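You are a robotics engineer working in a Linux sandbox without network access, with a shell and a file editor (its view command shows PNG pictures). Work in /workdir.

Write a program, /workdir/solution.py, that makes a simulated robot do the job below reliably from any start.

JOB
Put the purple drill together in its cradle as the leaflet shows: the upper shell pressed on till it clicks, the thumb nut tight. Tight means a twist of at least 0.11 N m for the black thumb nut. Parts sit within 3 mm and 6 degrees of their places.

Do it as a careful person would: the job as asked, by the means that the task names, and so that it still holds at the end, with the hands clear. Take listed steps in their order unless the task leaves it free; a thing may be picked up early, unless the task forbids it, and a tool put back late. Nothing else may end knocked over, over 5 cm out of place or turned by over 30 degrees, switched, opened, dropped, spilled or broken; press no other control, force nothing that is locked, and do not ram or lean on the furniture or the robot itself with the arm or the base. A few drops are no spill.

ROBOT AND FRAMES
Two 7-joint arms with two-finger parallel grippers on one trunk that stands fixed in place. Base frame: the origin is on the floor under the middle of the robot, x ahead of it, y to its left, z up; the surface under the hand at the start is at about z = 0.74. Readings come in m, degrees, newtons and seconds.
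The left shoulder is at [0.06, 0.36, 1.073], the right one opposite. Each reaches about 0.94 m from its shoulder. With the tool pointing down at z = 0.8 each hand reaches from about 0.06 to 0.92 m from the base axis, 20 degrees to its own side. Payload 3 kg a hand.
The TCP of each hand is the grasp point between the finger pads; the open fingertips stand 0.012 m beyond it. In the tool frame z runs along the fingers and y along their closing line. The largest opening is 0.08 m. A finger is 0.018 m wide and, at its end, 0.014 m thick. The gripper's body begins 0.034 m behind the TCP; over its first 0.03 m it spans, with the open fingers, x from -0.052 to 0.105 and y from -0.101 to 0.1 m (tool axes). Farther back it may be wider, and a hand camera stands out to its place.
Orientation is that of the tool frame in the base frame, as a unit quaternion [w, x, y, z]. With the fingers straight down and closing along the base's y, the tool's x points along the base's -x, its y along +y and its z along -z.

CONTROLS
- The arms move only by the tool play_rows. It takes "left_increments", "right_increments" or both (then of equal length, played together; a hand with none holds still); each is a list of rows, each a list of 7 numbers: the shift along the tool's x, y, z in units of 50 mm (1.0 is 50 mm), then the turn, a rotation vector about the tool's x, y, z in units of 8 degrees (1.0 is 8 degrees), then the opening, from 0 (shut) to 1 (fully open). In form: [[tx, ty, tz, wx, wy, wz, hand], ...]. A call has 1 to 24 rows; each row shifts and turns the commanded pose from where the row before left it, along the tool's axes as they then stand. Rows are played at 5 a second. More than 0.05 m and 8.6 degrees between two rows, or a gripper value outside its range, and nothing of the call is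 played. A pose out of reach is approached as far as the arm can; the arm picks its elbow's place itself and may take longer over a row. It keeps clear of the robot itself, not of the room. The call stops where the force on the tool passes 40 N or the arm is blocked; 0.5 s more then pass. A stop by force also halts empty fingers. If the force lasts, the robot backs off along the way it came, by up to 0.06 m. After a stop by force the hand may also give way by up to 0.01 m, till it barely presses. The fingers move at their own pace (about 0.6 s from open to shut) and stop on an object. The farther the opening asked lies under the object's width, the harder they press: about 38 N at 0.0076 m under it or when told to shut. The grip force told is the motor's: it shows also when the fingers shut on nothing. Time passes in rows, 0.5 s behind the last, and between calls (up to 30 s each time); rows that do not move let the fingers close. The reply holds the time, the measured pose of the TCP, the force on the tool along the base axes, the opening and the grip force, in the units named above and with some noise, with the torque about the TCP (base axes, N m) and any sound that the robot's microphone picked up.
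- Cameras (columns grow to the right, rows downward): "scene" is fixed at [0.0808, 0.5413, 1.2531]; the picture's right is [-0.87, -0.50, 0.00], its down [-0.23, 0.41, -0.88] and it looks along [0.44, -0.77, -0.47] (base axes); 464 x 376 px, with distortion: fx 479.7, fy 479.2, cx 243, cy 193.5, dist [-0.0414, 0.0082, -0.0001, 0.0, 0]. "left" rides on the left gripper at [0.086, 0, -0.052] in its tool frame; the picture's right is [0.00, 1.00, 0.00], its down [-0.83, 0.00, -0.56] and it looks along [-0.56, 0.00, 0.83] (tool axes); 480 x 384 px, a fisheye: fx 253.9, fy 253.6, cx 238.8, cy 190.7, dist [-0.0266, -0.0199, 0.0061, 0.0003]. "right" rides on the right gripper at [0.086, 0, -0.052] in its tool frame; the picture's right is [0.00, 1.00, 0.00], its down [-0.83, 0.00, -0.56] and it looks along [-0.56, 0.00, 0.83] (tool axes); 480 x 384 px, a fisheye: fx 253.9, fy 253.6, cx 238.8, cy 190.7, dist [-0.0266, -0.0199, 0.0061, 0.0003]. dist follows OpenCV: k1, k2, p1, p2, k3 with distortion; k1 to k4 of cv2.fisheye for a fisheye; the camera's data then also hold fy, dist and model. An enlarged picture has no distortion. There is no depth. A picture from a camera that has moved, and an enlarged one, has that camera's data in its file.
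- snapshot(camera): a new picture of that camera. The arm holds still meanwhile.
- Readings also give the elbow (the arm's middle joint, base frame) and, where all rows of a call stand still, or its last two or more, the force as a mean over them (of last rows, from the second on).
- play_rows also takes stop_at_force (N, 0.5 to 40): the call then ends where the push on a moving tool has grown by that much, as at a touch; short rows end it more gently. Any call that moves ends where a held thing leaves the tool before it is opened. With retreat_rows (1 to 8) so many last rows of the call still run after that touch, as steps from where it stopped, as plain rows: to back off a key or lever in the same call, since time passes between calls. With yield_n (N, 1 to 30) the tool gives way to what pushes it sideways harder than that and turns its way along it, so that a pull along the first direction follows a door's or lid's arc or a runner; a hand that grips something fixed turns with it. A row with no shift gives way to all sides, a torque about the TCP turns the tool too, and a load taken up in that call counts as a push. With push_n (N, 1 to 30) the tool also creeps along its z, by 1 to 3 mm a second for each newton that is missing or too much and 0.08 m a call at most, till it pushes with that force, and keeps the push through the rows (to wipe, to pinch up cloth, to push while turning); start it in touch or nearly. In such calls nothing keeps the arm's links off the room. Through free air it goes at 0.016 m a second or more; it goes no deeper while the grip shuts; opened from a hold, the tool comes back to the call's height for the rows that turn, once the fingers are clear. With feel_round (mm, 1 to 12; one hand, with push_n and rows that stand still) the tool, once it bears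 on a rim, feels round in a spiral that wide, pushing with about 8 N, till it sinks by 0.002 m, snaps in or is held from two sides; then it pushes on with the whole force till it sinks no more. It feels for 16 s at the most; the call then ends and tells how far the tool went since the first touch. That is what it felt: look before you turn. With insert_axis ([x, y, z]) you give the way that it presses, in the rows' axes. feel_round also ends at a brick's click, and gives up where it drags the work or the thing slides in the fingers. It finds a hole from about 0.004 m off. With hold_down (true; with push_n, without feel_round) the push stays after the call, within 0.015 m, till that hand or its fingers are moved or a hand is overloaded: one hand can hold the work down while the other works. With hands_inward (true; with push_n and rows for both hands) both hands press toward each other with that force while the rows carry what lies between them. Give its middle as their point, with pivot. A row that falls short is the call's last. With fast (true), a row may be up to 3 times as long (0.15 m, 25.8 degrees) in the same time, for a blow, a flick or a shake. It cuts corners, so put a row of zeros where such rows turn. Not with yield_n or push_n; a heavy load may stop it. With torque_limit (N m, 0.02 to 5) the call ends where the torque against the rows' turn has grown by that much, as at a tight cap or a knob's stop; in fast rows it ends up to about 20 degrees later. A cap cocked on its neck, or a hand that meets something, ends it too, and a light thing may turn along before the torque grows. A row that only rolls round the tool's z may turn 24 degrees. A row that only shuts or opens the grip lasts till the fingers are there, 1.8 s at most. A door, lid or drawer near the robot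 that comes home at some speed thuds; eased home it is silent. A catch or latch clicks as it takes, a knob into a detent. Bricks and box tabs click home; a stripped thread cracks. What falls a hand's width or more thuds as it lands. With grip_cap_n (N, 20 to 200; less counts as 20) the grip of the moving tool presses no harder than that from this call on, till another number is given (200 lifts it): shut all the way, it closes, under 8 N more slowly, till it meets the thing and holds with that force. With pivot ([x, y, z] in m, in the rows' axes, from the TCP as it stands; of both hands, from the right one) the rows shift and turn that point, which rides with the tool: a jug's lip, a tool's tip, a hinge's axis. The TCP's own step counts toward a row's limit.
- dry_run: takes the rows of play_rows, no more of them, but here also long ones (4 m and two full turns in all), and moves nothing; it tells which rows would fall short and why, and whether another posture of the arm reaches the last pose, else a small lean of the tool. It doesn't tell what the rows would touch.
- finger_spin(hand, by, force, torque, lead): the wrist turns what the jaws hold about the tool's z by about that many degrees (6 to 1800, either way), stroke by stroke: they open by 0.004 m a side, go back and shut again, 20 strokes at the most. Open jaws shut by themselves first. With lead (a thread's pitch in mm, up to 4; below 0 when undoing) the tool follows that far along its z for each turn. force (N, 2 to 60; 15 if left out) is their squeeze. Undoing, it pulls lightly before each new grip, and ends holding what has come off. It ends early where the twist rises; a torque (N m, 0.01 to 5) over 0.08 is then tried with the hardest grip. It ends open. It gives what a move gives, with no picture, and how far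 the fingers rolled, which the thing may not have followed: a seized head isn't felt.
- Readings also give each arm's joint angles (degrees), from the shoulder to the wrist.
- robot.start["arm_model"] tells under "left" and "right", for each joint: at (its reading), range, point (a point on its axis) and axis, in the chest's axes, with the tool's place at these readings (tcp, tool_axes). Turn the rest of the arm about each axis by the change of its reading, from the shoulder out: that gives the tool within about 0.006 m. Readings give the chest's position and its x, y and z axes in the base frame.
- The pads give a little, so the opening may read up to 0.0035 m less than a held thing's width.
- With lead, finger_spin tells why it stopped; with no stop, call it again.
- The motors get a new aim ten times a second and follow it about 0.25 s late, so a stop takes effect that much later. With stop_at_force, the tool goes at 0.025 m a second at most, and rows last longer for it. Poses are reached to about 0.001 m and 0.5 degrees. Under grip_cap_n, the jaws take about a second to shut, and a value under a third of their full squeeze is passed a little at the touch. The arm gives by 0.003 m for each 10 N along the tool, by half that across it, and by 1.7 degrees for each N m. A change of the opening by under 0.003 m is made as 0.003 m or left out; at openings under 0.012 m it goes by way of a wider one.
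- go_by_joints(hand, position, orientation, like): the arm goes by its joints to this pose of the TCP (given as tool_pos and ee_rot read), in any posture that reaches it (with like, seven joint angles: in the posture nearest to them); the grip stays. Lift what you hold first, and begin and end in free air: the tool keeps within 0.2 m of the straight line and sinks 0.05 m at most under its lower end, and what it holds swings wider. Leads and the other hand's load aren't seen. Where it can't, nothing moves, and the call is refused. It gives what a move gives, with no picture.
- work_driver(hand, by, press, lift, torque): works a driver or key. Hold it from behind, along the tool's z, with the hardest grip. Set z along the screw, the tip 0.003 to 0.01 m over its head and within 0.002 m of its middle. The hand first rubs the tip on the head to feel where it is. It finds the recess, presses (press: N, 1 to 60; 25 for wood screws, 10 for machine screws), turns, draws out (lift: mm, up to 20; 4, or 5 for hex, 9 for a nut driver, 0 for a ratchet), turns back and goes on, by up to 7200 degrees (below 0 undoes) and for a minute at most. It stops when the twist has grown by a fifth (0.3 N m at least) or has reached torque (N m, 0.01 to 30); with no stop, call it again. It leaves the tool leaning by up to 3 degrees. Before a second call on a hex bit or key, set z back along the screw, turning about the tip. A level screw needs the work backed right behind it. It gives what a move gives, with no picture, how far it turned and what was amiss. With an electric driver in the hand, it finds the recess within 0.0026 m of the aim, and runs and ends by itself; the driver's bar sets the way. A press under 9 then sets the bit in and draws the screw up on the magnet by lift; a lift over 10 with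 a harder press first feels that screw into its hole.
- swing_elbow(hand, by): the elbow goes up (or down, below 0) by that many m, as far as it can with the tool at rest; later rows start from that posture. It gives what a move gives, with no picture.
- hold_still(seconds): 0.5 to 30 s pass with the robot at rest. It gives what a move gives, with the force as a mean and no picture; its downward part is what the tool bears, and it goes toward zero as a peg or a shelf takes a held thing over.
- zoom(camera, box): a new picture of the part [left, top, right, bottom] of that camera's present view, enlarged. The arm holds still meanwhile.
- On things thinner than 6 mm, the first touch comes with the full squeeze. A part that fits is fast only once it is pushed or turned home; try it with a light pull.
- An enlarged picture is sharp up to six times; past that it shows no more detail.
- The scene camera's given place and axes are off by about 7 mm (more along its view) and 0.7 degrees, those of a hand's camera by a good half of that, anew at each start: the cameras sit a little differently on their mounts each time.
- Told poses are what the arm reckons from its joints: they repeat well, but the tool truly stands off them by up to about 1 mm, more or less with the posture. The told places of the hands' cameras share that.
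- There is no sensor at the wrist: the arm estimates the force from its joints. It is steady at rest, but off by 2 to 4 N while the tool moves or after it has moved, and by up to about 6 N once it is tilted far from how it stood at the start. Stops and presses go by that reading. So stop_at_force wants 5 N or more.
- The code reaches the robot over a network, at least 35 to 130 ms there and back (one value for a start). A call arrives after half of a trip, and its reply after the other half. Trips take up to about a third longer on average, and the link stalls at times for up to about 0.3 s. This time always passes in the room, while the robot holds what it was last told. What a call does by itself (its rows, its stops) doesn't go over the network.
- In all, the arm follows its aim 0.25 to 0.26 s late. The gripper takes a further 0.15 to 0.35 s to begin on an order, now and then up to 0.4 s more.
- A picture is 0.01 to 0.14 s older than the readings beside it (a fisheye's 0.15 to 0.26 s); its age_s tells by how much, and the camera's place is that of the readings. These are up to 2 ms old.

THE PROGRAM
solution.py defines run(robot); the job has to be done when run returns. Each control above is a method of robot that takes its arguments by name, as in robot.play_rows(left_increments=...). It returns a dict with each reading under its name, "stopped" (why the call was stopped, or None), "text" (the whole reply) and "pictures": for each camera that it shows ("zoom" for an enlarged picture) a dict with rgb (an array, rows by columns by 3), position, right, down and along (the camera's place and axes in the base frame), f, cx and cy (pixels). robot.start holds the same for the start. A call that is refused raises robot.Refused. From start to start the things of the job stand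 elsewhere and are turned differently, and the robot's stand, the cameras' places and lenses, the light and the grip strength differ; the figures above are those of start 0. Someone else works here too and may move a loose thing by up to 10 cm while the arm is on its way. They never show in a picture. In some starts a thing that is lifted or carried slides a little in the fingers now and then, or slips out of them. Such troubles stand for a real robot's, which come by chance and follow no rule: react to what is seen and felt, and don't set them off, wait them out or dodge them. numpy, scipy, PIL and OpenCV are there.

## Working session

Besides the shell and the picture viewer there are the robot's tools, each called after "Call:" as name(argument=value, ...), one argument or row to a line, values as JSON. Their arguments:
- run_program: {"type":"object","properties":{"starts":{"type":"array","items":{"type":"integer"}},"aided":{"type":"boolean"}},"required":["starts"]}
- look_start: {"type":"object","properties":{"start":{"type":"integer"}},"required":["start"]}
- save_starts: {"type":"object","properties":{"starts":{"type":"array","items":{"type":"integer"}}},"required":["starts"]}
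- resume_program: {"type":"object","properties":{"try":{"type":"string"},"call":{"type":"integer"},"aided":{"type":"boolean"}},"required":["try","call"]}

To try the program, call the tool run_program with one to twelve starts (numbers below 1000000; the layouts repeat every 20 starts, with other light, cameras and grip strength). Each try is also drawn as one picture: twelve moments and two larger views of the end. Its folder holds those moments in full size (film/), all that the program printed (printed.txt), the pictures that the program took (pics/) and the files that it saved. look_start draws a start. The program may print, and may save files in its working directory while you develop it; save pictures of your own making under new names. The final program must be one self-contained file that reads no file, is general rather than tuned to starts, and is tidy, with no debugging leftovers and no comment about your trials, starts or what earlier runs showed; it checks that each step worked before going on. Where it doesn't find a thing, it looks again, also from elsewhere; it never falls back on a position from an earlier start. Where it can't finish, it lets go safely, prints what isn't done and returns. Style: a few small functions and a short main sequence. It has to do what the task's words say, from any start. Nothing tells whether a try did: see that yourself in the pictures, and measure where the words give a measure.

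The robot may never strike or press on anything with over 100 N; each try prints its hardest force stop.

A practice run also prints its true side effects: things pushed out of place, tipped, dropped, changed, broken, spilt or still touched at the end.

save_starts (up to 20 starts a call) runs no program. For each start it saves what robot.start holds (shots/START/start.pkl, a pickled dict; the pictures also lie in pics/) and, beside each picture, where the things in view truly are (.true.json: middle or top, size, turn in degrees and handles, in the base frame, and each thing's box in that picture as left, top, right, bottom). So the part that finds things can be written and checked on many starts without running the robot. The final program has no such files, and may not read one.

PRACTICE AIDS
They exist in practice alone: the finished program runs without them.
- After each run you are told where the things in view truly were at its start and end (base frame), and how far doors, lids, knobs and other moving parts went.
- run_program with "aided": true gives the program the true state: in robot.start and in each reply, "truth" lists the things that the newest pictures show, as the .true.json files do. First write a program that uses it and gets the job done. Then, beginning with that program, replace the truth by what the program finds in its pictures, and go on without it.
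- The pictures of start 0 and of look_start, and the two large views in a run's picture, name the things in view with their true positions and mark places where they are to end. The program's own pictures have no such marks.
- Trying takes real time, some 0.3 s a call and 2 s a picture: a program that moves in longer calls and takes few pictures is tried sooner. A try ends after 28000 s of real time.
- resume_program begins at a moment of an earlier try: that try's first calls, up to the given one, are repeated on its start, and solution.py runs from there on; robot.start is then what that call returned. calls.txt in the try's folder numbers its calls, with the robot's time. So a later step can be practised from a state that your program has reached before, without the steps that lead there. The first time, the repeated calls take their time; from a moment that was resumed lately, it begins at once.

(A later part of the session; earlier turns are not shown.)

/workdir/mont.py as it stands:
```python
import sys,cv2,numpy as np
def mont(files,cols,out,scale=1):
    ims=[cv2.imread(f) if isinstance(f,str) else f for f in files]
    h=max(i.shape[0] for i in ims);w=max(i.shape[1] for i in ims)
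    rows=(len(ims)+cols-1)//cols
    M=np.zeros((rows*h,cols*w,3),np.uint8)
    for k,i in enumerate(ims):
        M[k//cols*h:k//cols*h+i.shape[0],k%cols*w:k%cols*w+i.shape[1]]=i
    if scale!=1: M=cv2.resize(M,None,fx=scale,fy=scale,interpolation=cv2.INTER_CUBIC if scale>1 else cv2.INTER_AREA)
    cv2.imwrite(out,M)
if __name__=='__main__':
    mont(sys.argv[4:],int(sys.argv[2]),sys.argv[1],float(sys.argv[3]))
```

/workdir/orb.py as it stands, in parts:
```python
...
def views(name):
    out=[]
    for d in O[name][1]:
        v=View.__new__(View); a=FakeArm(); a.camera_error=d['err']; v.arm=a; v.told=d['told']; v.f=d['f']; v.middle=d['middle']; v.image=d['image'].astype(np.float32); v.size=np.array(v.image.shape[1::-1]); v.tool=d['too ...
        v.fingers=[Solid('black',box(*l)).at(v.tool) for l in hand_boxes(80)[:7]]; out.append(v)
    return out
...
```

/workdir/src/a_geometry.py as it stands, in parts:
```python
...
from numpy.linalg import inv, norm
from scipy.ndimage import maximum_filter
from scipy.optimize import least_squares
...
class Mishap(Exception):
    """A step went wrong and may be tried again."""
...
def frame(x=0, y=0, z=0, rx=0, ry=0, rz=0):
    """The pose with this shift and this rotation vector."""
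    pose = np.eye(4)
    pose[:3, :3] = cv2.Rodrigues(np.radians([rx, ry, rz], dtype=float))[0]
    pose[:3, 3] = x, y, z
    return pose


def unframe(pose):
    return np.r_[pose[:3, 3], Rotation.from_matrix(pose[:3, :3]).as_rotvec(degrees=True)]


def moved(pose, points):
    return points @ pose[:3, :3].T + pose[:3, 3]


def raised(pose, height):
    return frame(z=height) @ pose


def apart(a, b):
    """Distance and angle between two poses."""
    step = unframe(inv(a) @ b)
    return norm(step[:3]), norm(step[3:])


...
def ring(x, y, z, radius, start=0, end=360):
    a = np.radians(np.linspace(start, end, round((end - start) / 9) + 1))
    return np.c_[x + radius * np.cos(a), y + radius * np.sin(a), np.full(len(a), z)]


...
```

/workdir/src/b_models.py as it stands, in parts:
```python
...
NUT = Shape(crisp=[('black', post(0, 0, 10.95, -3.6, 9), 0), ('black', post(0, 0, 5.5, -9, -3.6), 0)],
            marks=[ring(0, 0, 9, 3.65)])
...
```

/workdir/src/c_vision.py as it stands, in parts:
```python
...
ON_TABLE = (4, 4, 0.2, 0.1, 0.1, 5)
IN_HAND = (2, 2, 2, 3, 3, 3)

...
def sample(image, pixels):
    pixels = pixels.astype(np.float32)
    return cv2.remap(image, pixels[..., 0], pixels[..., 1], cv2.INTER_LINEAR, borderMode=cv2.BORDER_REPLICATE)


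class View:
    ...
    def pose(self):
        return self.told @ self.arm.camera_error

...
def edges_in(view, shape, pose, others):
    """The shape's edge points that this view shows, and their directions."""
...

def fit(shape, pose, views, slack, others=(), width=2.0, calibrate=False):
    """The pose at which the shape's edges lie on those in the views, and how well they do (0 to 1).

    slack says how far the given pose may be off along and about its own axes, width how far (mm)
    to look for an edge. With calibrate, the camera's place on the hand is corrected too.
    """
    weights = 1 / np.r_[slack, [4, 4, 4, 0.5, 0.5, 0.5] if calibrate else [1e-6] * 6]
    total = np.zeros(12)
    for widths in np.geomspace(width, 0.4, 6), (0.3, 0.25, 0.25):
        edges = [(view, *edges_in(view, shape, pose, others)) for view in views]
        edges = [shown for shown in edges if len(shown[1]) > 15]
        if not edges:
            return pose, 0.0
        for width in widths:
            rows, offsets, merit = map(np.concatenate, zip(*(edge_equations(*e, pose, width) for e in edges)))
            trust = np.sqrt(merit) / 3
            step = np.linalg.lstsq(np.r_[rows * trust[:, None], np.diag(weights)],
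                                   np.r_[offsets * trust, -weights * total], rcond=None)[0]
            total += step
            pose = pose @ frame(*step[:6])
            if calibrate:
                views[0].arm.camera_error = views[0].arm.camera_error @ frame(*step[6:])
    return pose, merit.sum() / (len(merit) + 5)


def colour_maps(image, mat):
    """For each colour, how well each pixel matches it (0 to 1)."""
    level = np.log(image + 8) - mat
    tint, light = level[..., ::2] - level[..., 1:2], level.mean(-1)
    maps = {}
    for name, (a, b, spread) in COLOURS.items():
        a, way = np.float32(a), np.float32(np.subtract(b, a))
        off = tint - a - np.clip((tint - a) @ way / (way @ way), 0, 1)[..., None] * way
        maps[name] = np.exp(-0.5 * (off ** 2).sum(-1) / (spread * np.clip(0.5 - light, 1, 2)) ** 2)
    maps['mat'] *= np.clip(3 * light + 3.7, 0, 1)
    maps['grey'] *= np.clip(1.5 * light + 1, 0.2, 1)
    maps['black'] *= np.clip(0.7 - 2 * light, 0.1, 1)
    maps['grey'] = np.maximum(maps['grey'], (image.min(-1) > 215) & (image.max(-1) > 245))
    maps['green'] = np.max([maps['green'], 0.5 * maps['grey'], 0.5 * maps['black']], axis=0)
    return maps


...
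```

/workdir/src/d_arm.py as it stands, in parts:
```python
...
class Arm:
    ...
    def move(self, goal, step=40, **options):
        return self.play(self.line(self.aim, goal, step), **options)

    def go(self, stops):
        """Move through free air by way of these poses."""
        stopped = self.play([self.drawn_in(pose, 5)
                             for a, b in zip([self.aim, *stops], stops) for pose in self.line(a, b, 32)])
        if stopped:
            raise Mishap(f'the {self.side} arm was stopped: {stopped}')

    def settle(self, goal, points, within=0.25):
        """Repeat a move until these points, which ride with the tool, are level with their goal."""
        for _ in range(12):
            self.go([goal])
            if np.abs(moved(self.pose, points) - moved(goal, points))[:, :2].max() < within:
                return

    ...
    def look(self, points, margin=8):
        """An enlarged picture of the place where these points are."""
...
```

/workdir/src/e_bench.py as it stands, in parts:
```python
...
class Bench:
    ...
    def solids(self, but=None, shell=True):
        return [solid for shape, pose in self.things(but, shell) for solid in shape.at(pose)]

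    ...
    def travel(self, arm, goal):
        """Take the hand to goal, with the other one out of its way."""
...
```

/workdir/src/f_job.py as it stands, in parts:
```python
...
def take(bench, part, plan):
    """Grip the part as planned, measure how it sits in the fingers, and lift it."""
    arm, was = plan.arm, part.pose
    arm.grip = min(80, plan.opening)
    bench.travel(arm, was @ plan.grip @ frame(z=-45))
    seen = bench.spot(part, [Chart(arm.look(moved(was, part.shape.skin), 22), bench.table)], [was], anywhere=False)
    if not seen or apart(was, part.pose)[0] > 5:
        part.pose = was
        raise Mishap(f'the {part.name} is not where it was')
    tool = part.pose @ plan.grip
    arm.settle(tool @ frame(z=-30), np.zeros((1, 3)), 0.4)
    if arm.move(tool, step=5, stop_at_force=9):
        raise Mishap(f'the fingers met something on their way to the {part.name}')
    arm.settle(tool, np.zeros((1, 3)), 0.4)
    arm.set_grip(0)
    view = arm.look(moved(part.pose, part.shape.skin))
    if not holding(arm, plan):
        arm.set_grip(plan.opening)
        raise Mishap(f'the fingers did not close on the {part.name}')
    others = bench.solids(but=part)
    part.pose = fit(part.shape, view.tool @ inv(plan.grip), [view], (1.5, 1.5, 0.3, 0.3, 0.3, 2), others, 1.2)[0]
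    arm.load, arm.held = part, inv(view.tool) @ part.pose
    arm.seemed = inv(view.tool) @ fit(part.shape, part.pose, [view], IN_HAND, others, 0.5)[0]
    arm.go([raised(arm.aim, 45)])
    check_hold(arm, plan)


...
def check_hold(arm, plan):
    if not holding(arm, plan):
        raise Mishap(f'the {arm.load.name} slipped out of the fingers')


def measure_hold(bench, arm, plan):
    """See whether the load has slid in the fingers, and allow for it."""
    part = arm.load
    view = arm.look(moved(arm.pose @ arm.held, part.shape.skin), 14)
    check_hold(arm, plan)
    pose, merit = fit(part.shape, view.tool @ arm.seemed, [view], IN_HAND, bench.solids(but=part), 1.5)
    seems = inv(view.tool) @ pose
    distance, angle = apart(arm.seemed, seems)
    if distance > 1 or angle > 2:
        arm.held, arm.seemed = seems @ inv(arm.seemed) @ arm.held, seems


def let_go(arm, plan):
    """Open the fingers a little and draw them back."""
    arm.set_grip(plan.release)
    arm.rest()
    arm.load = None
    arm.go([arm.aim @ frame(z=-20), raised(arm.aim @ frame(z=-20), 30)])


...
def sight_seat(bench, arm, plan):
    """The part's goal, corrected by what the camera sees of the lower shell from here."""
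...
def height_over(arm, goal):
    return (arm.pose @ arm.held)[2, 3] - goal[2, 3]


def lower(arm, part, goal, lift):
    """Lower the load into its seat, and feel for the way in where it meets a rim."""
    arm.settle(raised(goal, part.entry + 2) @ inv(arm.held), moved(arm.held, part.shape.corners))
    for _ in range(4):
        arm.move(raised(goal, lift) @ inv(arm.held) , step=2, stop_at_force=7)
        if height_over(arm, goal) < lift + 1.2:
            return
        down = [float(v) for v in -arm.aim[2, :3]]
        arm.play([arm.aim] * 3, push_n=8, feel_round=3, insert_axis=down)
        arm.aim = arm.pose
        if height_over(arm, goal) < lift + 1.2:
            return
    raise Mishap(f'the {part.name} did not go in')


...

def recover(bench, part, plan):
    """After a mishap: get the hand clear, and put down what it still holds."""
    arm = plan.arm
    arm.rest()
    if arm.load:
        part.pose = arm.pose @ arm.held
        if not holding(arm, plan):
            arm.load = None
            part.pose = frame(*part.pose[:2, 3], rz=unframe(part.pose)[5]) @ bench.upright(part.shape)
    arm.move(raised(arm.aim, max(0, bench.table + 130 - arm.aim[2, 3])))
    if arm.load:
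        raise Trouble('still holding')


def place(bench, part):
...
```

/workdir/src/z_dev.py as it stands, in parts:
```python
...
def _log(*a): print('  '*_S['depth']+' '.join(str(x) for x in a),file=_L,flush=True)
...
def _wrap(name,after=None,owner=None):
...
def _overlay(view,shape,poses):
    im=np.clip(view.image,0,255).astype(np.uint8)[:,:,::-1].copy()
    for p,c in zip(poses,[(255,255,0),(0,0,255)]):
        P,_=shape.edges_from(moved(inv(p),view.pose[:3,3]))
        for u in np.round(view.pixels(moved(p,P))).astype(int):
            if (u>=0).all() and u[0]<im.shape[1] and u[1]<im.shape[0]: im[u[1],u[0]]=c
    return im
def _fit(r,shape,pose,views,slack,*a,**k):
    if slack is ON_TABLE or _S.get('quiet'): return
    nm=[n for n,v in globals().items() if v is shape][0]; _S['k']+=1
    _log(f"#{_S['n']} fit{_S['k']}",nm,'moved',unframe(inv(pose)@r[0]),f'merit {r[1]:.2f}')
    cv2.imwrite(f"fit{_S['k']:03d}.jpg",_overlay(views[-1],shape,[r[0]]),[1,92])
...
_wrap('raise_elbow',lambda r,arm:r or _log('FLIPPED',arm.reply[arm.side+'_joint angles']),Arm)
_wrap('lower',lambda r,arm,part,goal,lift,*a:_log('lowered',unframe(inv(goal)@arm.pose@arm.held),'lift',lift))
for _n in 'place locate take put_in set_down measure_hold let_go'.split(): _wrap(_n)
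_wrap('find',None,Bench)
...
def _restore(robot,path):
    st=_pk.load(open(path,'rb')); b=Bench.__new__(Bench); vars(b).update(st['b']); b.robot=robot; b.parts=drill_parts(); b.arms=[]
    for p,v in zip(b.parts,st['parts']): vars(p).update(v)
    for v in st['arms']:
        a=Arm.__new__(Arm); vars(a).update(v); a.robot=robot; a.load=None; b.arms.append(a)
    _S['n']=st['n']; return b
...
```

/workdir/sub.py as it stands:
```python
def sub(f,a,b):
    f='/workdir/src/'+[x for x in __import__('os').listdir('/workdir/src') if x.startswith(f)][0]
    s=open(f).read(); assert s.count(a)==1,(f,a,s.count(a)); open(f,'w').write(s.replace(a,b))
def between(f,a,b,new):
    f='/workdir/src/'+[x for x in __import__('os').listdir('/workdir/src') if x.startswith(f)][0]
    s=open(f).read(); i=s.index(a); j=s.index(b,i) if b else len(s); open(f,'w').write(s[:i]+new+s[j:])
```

```bash
cd /workdir/runs/016_start2 && python ../../mont.py ../../tmp/a.png 3 1 fit016.jpg fit018.jpg fit020.jpg fit028.jpg fit030.jpg fit031.jpg
```

```text
(no output)
```

View /workdir/tmp/a.png

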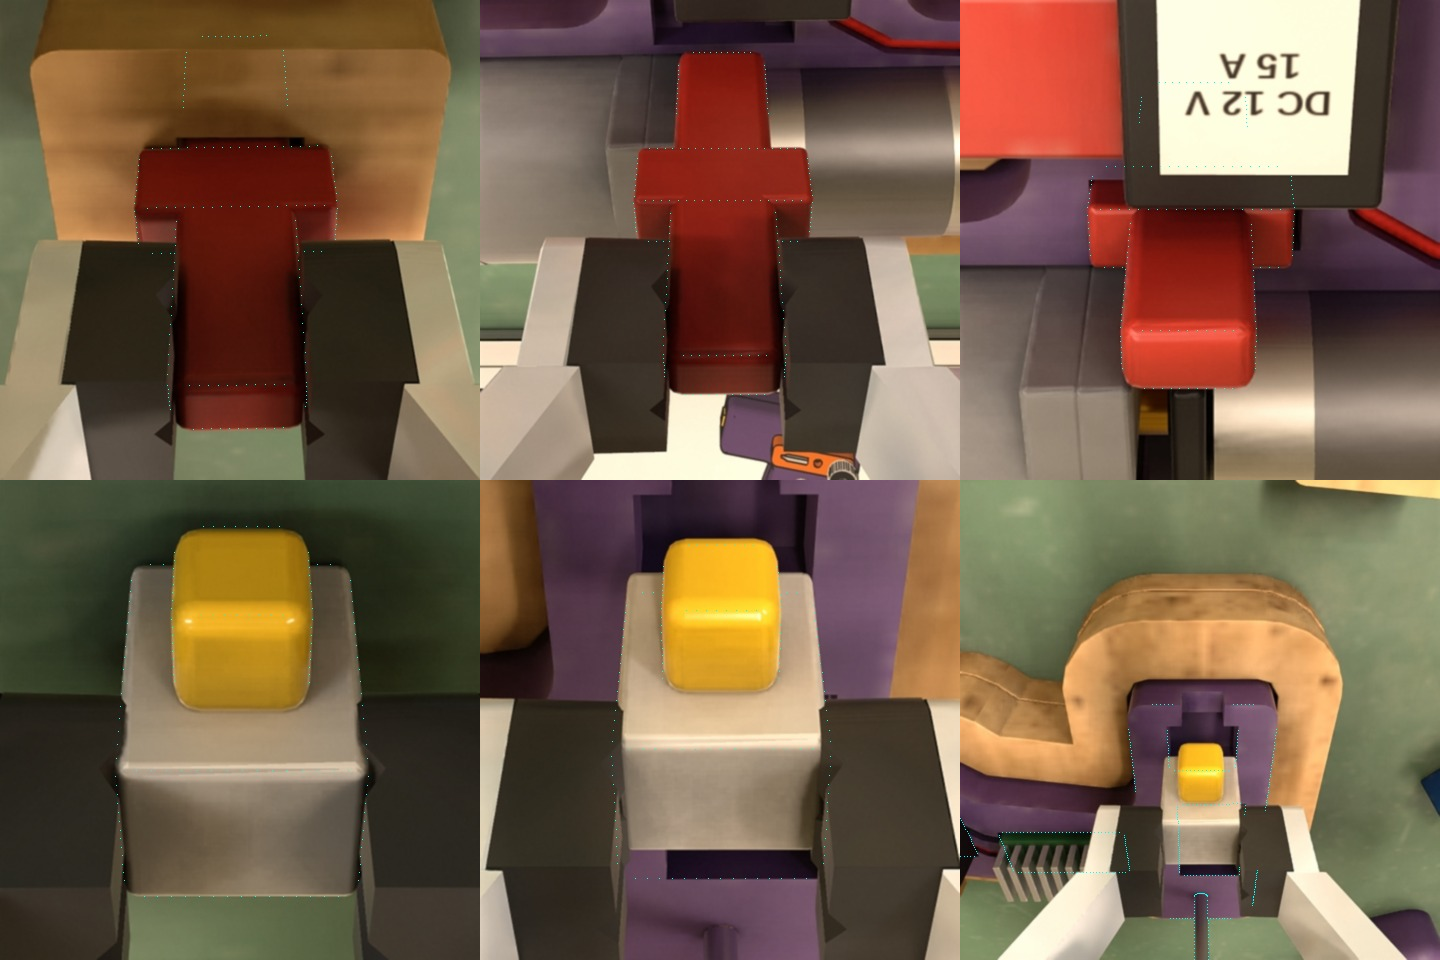

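```bash
cd /workdir && head -3 runs/016_start2/calls.txt; tail -2 runs/016_start2/calls.txt; python - <<'E'
from sub import *
sub('c','''def fit(shape, pose, views, slack, others=(), width=2.0, calibrate=False):''','''def fit(shape, pose, views, slack, others=(), width=2.0, calibrate=False, axes=None):''')
sub('c','''    slack says how far the given pose may be off along and about its own axes, width how far (mm)
    to look for an edge. With calibrate, the camera's place on the hand is corrected too.
    """
    weights = 1 / np.r_[slack, [4, 4, 4, 0.5, 0.5, 0.5] if calibrate else [1e-6] * 6]
''','''    slack says how far the given pose may be off along and about the axes (the base's, if none are given),
    width how far to look for an edge. With calibrate, the camera's place on the hand is corrected too.
    """
    turn = (pose if axes is None else inv(axes) @ pose)[:3, :3]
    prior = block_diag(turn, turn, np.eye(6)) / np.r_[slack, [4, 4, 4, 0.5, 0.5, 0.5] if calibrate else [1e-6] * 6][:, None]
''')
sub('c','''np.diag(weights)],
                                   np.r_[offsets * trust, -weights * total]''','''prior],
                                   np.r_[offsets * trust, -prior @ total]''')
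sub('a','from scipy.ndimage','from scipy.linalg import block_diag\nfrom scipy.ndimage')
sub('c','IN_HAND = (2, 2, 2, 3, 3, 3)','IN_HAND = (3, 0.5, 3, 1, 6, 1)')
sub('c','''def colour_maps(''','''def likeliest(shape, poses, view, others, count=6):
    """Those of the poses, all close to the first, at which the shape's edges meet most edges in the view."""
    points, tangents = edges_in(view, shape, poses[0], others)
    if len(points) < 15:
        return poses[:1]
    points, tangents = (values[::len(points) // 200 + 1] for values in (points, tangents))
    scale = view.f / norm(moved(inv(view.pose) @ poses[0], points), axis=1).mean()
    smooth = cv2.GaussianBlur(view.image, (0, 0), 0.25 * scale)
    pixels = np.array([view.pixels(moved(pose, points)) for pose in poses])
    normals = (np.array([view.pixels(moved(pose, points + 0.1 * tangents)) for pose in poses]) - pixels)[..., ::-1] * [1, -1]
    normals *= 0.4 * scale / (norm(normals, axis=2, keepdims=True) + 1e-12)
    contrast = norm(sample(smooth, pixels + normals) - sample(smooth, pixels - normals), axis=2)
    scores, found = (contrast / (contrast + 30)).mean(1), [0]
    for _ in range(count):
        scores[np.abs(pixels - pixels[found[-1]]).max((1, 2)) < 1.5 * scale] = 0
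        found.append(scores.argmax())
    return [poses[k] for k in found]


def colour_maps(''')
between('f','def measure_hold','def let_go','''def measure_hold(bench, arm, plan):
    """See whether the load has slid in the fingers, and allow for it."""
    part, others = arm.load, bench.solids(but=arm.load)
    view = arm.look(moved(arm.pose @ arm.held, part.shape.skin), 24)
    check_hold(arm, plan)
    slides = [frame()] + [frame(x, 0, z + 7, ry=ry) @ frame(z=-7)
                          for x, z, ry in product(range(-7, 8), range(-4, 9), range(-21, 22, 3))]
    starts = likeliest(part.shape, [view.tool @ slide @ arm.seemed for slide in slides], view, others)
    fits = [fit(part.shape, start, [view], IN_HAND, others, 0.8, axes=view.tool) for start in starts]
    seems = inv(view.tool) @ max(fits, key=lambda found: found[1] + 0.02 * (found is fits[0]))[0]
    distance, angle = apart(arm.seemed, seems)
    if distance > 0.8 or angle > 2:
        arm.held, arm.seemed = seems @ inv(arm.seemed) @ arm.held, seems


''')
sub('f',"[view], IN_HAND, others, 0.5)[0]","[view], IN_HAND, others, 0.5, axes=view.tool)[0]")
between('f','def lower(','def recover','''def lower(bench, part, plan, goal):
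    """Lower the load into its seat. Where it meets a rim, try again a little to the side."""
    arm = plan.arm
    for x, y in [(0, 0), (0, 0), *ring(0, 0, 0, 0.9)[:-1:10, :2], *ring(0, 0, 0, 1.7)[:-1:5, :2]]:
        there = frame(x, y) @ goal
        arm.settle(raised(there, part.entry + 2) @ inv(arm.held), moved(arm.held, part.shape.corners), 0.3)
        arm.move(raised(there, plan.lift) @ inv(arm.held), step=2, stop_at_force=7)
        check_hold(arm, plan)
        if height_over(arm, goal) < plan.lift + 3:
            return
        arm.go([raised(arm.aim, part.entry + 4 - height_over(arm, goal))])
        measure_hold(bench, arm, plan)
    raise Mishap(f'the {part.name} did not go in')


def put_in(bench, part, plan):
    arm = plan.arm
    bench.travel(arm, raised(plan.goal, part.entry + 12) @ inv(arm.held))
    measure_hold(bench, arm, plan)
    goal = sight_seat(bench, arm, plan)
    lower(bench, part, plan, goal)
    part.pose = plan.goal
    if part.shape is NUT:
        return
    let_go(arm, plan)
    view = arm.look(moved(goal, part.shape.skin), 14)
    part.pose = fit(part.shape, goal, [view], (1, 1, 3, 3, 3, 2), bench.solids(but=part), 1.5)[0]


''')
sub('z',"_wrap('lower',lambda r,arm,part,goal,lift,*a:_log('lowered',unframe(inv(goal)@arm.pose@arm.held),'lift',lift))","_wrap('lower',lambda r,b,part,plan,goal:_log('lowered',unframe(inv(goal)@plan.arm.pose@plan.arm.held),'lift',plan.lift))")
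sub('z',"for _n in 'place locate take put_in set_down measure_hold let_go'.split(): _wrap(_n)","""for _n in 'place locate take put_in set_down let_go'.split(): _wrap(_n)
_mh=measure_hold
def measure_hold(b,arm,plan):
    was=arm.seemed; _S['quiet']=True; _S['fits']=[]
    try: _mh(b,arm,plan)
    finally: _S['quiet']=False
    F=_S['fits']; _S['k']+=1; v=_S['view']; best=max(F,key=lambda f:f[1])
    _log(f"#{_S['n']} hold{_S['k']}",'SLID' if arm.seemed is not was else 'same',unframe(inv(v.tool)@best[0]@inv(was)),[round(float(f[1]),2) for f in F],'op',round(arm.opening,1))
    cv2.imwrite(f"fit{_S['k']:03d}.jpg",_overlay(v,arm.load.shape,[v.tool@arm.seemed]),[1,92])""")
sub('z',"    if slack is ON_TABLE or","    _S.setdefault('fits',[]).append(r); _S['view']=views[-1]\n    if slack is ON_TABLE or")
E
cat > tmp/x.py <<'E'
def _resume(robot):
    b=_restore(robot,'/workdir/runs/016_start2/state0356.pkl')
    try:
        for part in b.parts[5:8]: place(b,part)
    except Trouble as e: print(e)
E
./mk tmp/x.py
```

```text
1 1.4 s swing_elbow
2 2.4 s swing_elbow
3 3.2 s play_rows
397 518.7 s hold_still
398 519.9 s play_rows
```

Call:
resume_program(
  try="016_start2",
  call=356,
  aided=true,
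)

```text
start 2: the program ran to its end; ended at 624 s after 146 calls; force stops 0; side effects: none; picture: runs/017_start2/film.png
truly, at the start (base frame, m): drill motor middle [0.656, -0.266, 0.758], turned 100.0 degrees; drill gearbox middle [0.738, -0.334, 0.762], turned 84.0 degrees; trigger switch middle [0.626, -0.175, 0.752], turned 104.0 degrees; speed control board middle [0.617, -0.411, 0.751], turned 101.0 degrees; contact block middle [0.423, 0.02, 0.751], turned -128.0 degrees; work light middle [0.462, -0.339, 0.75], turned 165.0 degrees; direction slider middle [0.501, -0.124, 0.769], turned -95.0 degrees; bit holder middle [0.538, -0.219, 0.746], turned -9.0 degrees; upper drill shell middle [0.471, 0.232, 0.755], turned 117.0 degrees; black thumb nut middle [0.494, -0.29, 0.749], turned -60.0 degrees; battery cell middle [0.592, 0.393, 0.766], turned 90.0 degrees; battery cell middle [0.538, 0.393, 0.766], turned 90.0 degrees; lower drill shell middle [0.621, -0.003, 0.79], turned -90.0 degrees; slider stand middle [0.501, -0.124, 0.752], turned -95.0 degrees; battery cell middle [0.592, 0.447, 0.766], turned 90.0 degrees; cell stand middle [0.565, 0.42, 0.748], turned -90.0 degrees
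truly, at the end (base frame, m): drill motor middle [0.691, 0.022, 0.779], turned -90.0 degrees; drill gearbox middle [0.69, -0.079, 0.779], turned -90.0 degrees; trigger switch middle [0.636, -0.011, 0.779], turned -90.0 degrees; speed control board middle [0.605, -0.13, 0.751], turned -108.0 degrees; contact block middle [0.532, 0.01, 0.779], turned -90.0 degrees; work light middle [0.542, -0.038, 0.779], turned -90.0 degrees; direction slider middle [0.66, -0.003, 0.779], turned 89.0 degrees; bit holder middle [0.538, -0.219, 0.746], turned -9.0 degrees; upper drill shell middle [0.621, -0.002, 0.795], turned -90.0 degrees; black thumb nut middle [0.494, -0.29, 0.749], turned -60.0 degrees; lower drill shell middle [0.621, -0.002, 0.79], turned -90.0 degrees; slider stand middle [0.501, -0.124, 0.752], turned -95.0 degrees; purple drill leaflet middle [0.909, 0.039, 0.873], turned -91.0 degrees; battery cell middle [0.538, 0.447, 0.766], turned 90.0 degrees; battery cell middle [0.538, 0.393, 0.766], turned 90.0 degrees; battery cell middle [0.592, 0.447, 0.766], turned 90.0 degrees
```

```bash
cd /workdir; ./lg 017
```

```text
#356 [292s] place work light
    spot work light [ 467.  -339.8  750.     0.    -0.   165. ] err [ 0.2  0.5 -0. ] yaw -0.0 tilt 0
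  plan right cost 4 pitch 0 roll 0 w 18.2 open 30.2 lift 0 seats True goal [542.2 -33.1 778.8   0.1   0.  -90.2]
    spot work light [ 466.9 -339.9  749.9    0.    -0.   164.3] err [ 0.1  0.4 -0. ] yaw -0.7 tilt 0
    #371 settle [ 0.2  0.3 -0.2  0.1 -0.1 -0.1]
    #373 settle [ 0.1 -0.2  0.5  0.1 -0.1 -0.1]
    #376 fit1 LIGHT moved [ 0.1  0.2  0.4 -0.   0.3 -0.4] merit 0.74
    #376 fit2 LIGHT moved [ 0.  -0.   0.1  0.2  0.7  0.1] merit 0.75
    held vs plan [ 0.1  0.2  0.4 -0.   0.3 -0.4] opening 17.0 err [  0.4   0.5 -44.8] yaw -0.9 tilt 0
    #383 hold3 same [-0.2  0.  -0.3  0.1  3.  -0.1] [0.79, 0.8, 0.77, 0.79, 0.76, 0.79, 0.6] op 17.0
    #385 fit4 LOWER_SHELL moved [ 0.3 -0.   0.  -0.   0.   0.1] merit 0.69
    #395 settle [-0.2 -0.1  0.3  0.2  0.2  0.3]
    #396 play_rows {'stop_at_force': 7} STOP: None F [0.7, 1.4, -0.7] pos [0.5421, -0.0331, 0.7916] op 0.017 []
    lowered [-0.3  0.2 -0.1  0.2 -0.2 -0.3] lift 0
    #401 fit5 LIGHT moved [-0.5  0.5 -0.2 -0.   3.   0.4] merit 0.84
    seated? [-0.   0.5 -0.1 -0.1  3.   0.5] err [-0.8 -0.1 -0.2] yaw -0.2 tilt 0
CHECKPOINT 401
#401 [344s] place contact block
    spot contact block [ 429.2   14.8  750.9    0.     0.  -128.8] err [ 0.4 -0.5 -0.1] yaw -0.8 tilt 0
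  plan right cost 3 pitch 0 roll 0 w 20.2 open 32.2 lift 0 seats True goal [539.4   9.9 778.9   0.1   0.  -90.2]
    spot contact block [ 429.1   15.1  750.9    0.    -0.  -128.6] err [ 0.2 -0.3 -0.1] yaw -0.6 tilt 0
    #414 settle [ 0.1  0.4 -0.  -0.1 -0.  -0.2]
    #416 settle [-0.1  0.1 -0.2 -0.1 -0.  -0.2]
    #419 fit6 CONTACTS moved [ 1.   0.3 -0.1 -0.1  0.1 -0.5] merit 0.69
    #419 fit7 CONTACTS moved [-0.1 -0.  -0.1 -0.1  0.4  0.1] merit 0.70
    held vs plan [ 1.   0.3 -0.1 -0.1  0.1 -0.5] opening 18.599999999999998 err [  0.1   0.6 -44.7] yaw -1.3 tilt 0
    #426 hold8 same [-0.5  0.1  0.   0.3  0.7 -0.2] [0.8, 0.78, 0.78, 0.76, 0.8, 0.51, 0.67] op 18.6
    #428 fit9 LOWER_SHELL moved [ 0.6  0.2  0.  -0.  -0.   0.1] merit 0.71
    #440 settle [ 0.1 -0.4  0.   0.1  0.1 -0. ]
    #441 play_rows {'stop_at_force': 7} STOP: None F [-0.9, -1.1, 0.3] pos [0.5394, 0.0106, 0.7966] op 0.0186 []
    lowered [-0.3  0.2 -0.   0.1 -0.1  0. ] lift 0
    #446 fit10 CONTACTS moved [-1.3  0.6  0.1  0.5  0.  -0.1] merit 0.80
    seated? [-0.6  0.8  0.1  0.5  0.  -0.1] err [-0.1 -0.1 -0.1] yaw -0.2 tilt 0
CHECKPOINT 446
#446 [395s] place upper shell
    spot upper shell [471.8 231.3 740.9   0.   -0.  117.4] err [ 0.8 -0.7  0.4] yaw 0.4 tilt 0
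  plan right cost 2 pitch 0 roll 0 w 44 open 56 lift 0 seats True goal [620.8  -2.4 779.    0.1   0.  -90.2]
    spot upper shell [472.3 231.9 740.8   0.    0.  117.1] err [ 1.3 -0.1  0.3] yaw 0.1 tilt 0
    #466 settle [-0.   0.   0.   0.  -0.1  0.1]
    #471 settle [-0.3 -0.1  0.3  0.  -0.1  0.1]
    #474 fit11 UPPER_SHELL moved [-0.1  1.3  0.2  0.3 -0.1  0.1] merit 0.68
    #474 fit12 UPPER_SHELL moved [ 0.1 -0.   0.2  0.1 -0.3 -0.1] merit 0.68
    held vs plan [-0.1  1.3  0.2  0.3 -0.1  0.1] opening 42.8 err [  2.    0.8 -44.6] yaw -0.7 tilt 0
    #481 hold13 same [-0.  -0.  -0.  -0.1 -0.  -0. ] [0.69, 0.69, 0.69, 0.69, 0.61, 0.57, 0.69] op 42.8
    #483 fit14 LOWER_SHELL moved [-0.  0.  0. -0. -0. -0.] merit 0.00
    #495 settle [-0.4  0.  -0.5  0.  -0.1 -0.2]
    #496 play_rows {'stop_at_force': 7} STOP: None F [-2.0, 0.8, -1.9] pos [0.5993, 0.0124, 0.7973] op 0.0428 []
    #497 play_rows {'stop_at_force': 7} STOP: None F [-3.1, -0.7, 3.1] pos [0.5998, 0.0123, 0.7959] op 0.0428 []
    lowered [-0.3  0.2  2.   0.1 -0.2  0.2] lift 0
    #502 fit15 UPPER_SHELL moved [ 0.3  0.   1.6 -1.  -1.3 -0.3] merit 0.65
    seated? [ 0.3  0.   1.6 -1.  -1.3 -0.3] err [-0.2 -0.5 -1.5] yaw -0.2 tilt 0
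CHECKPOINT 502
END 502 484s
```

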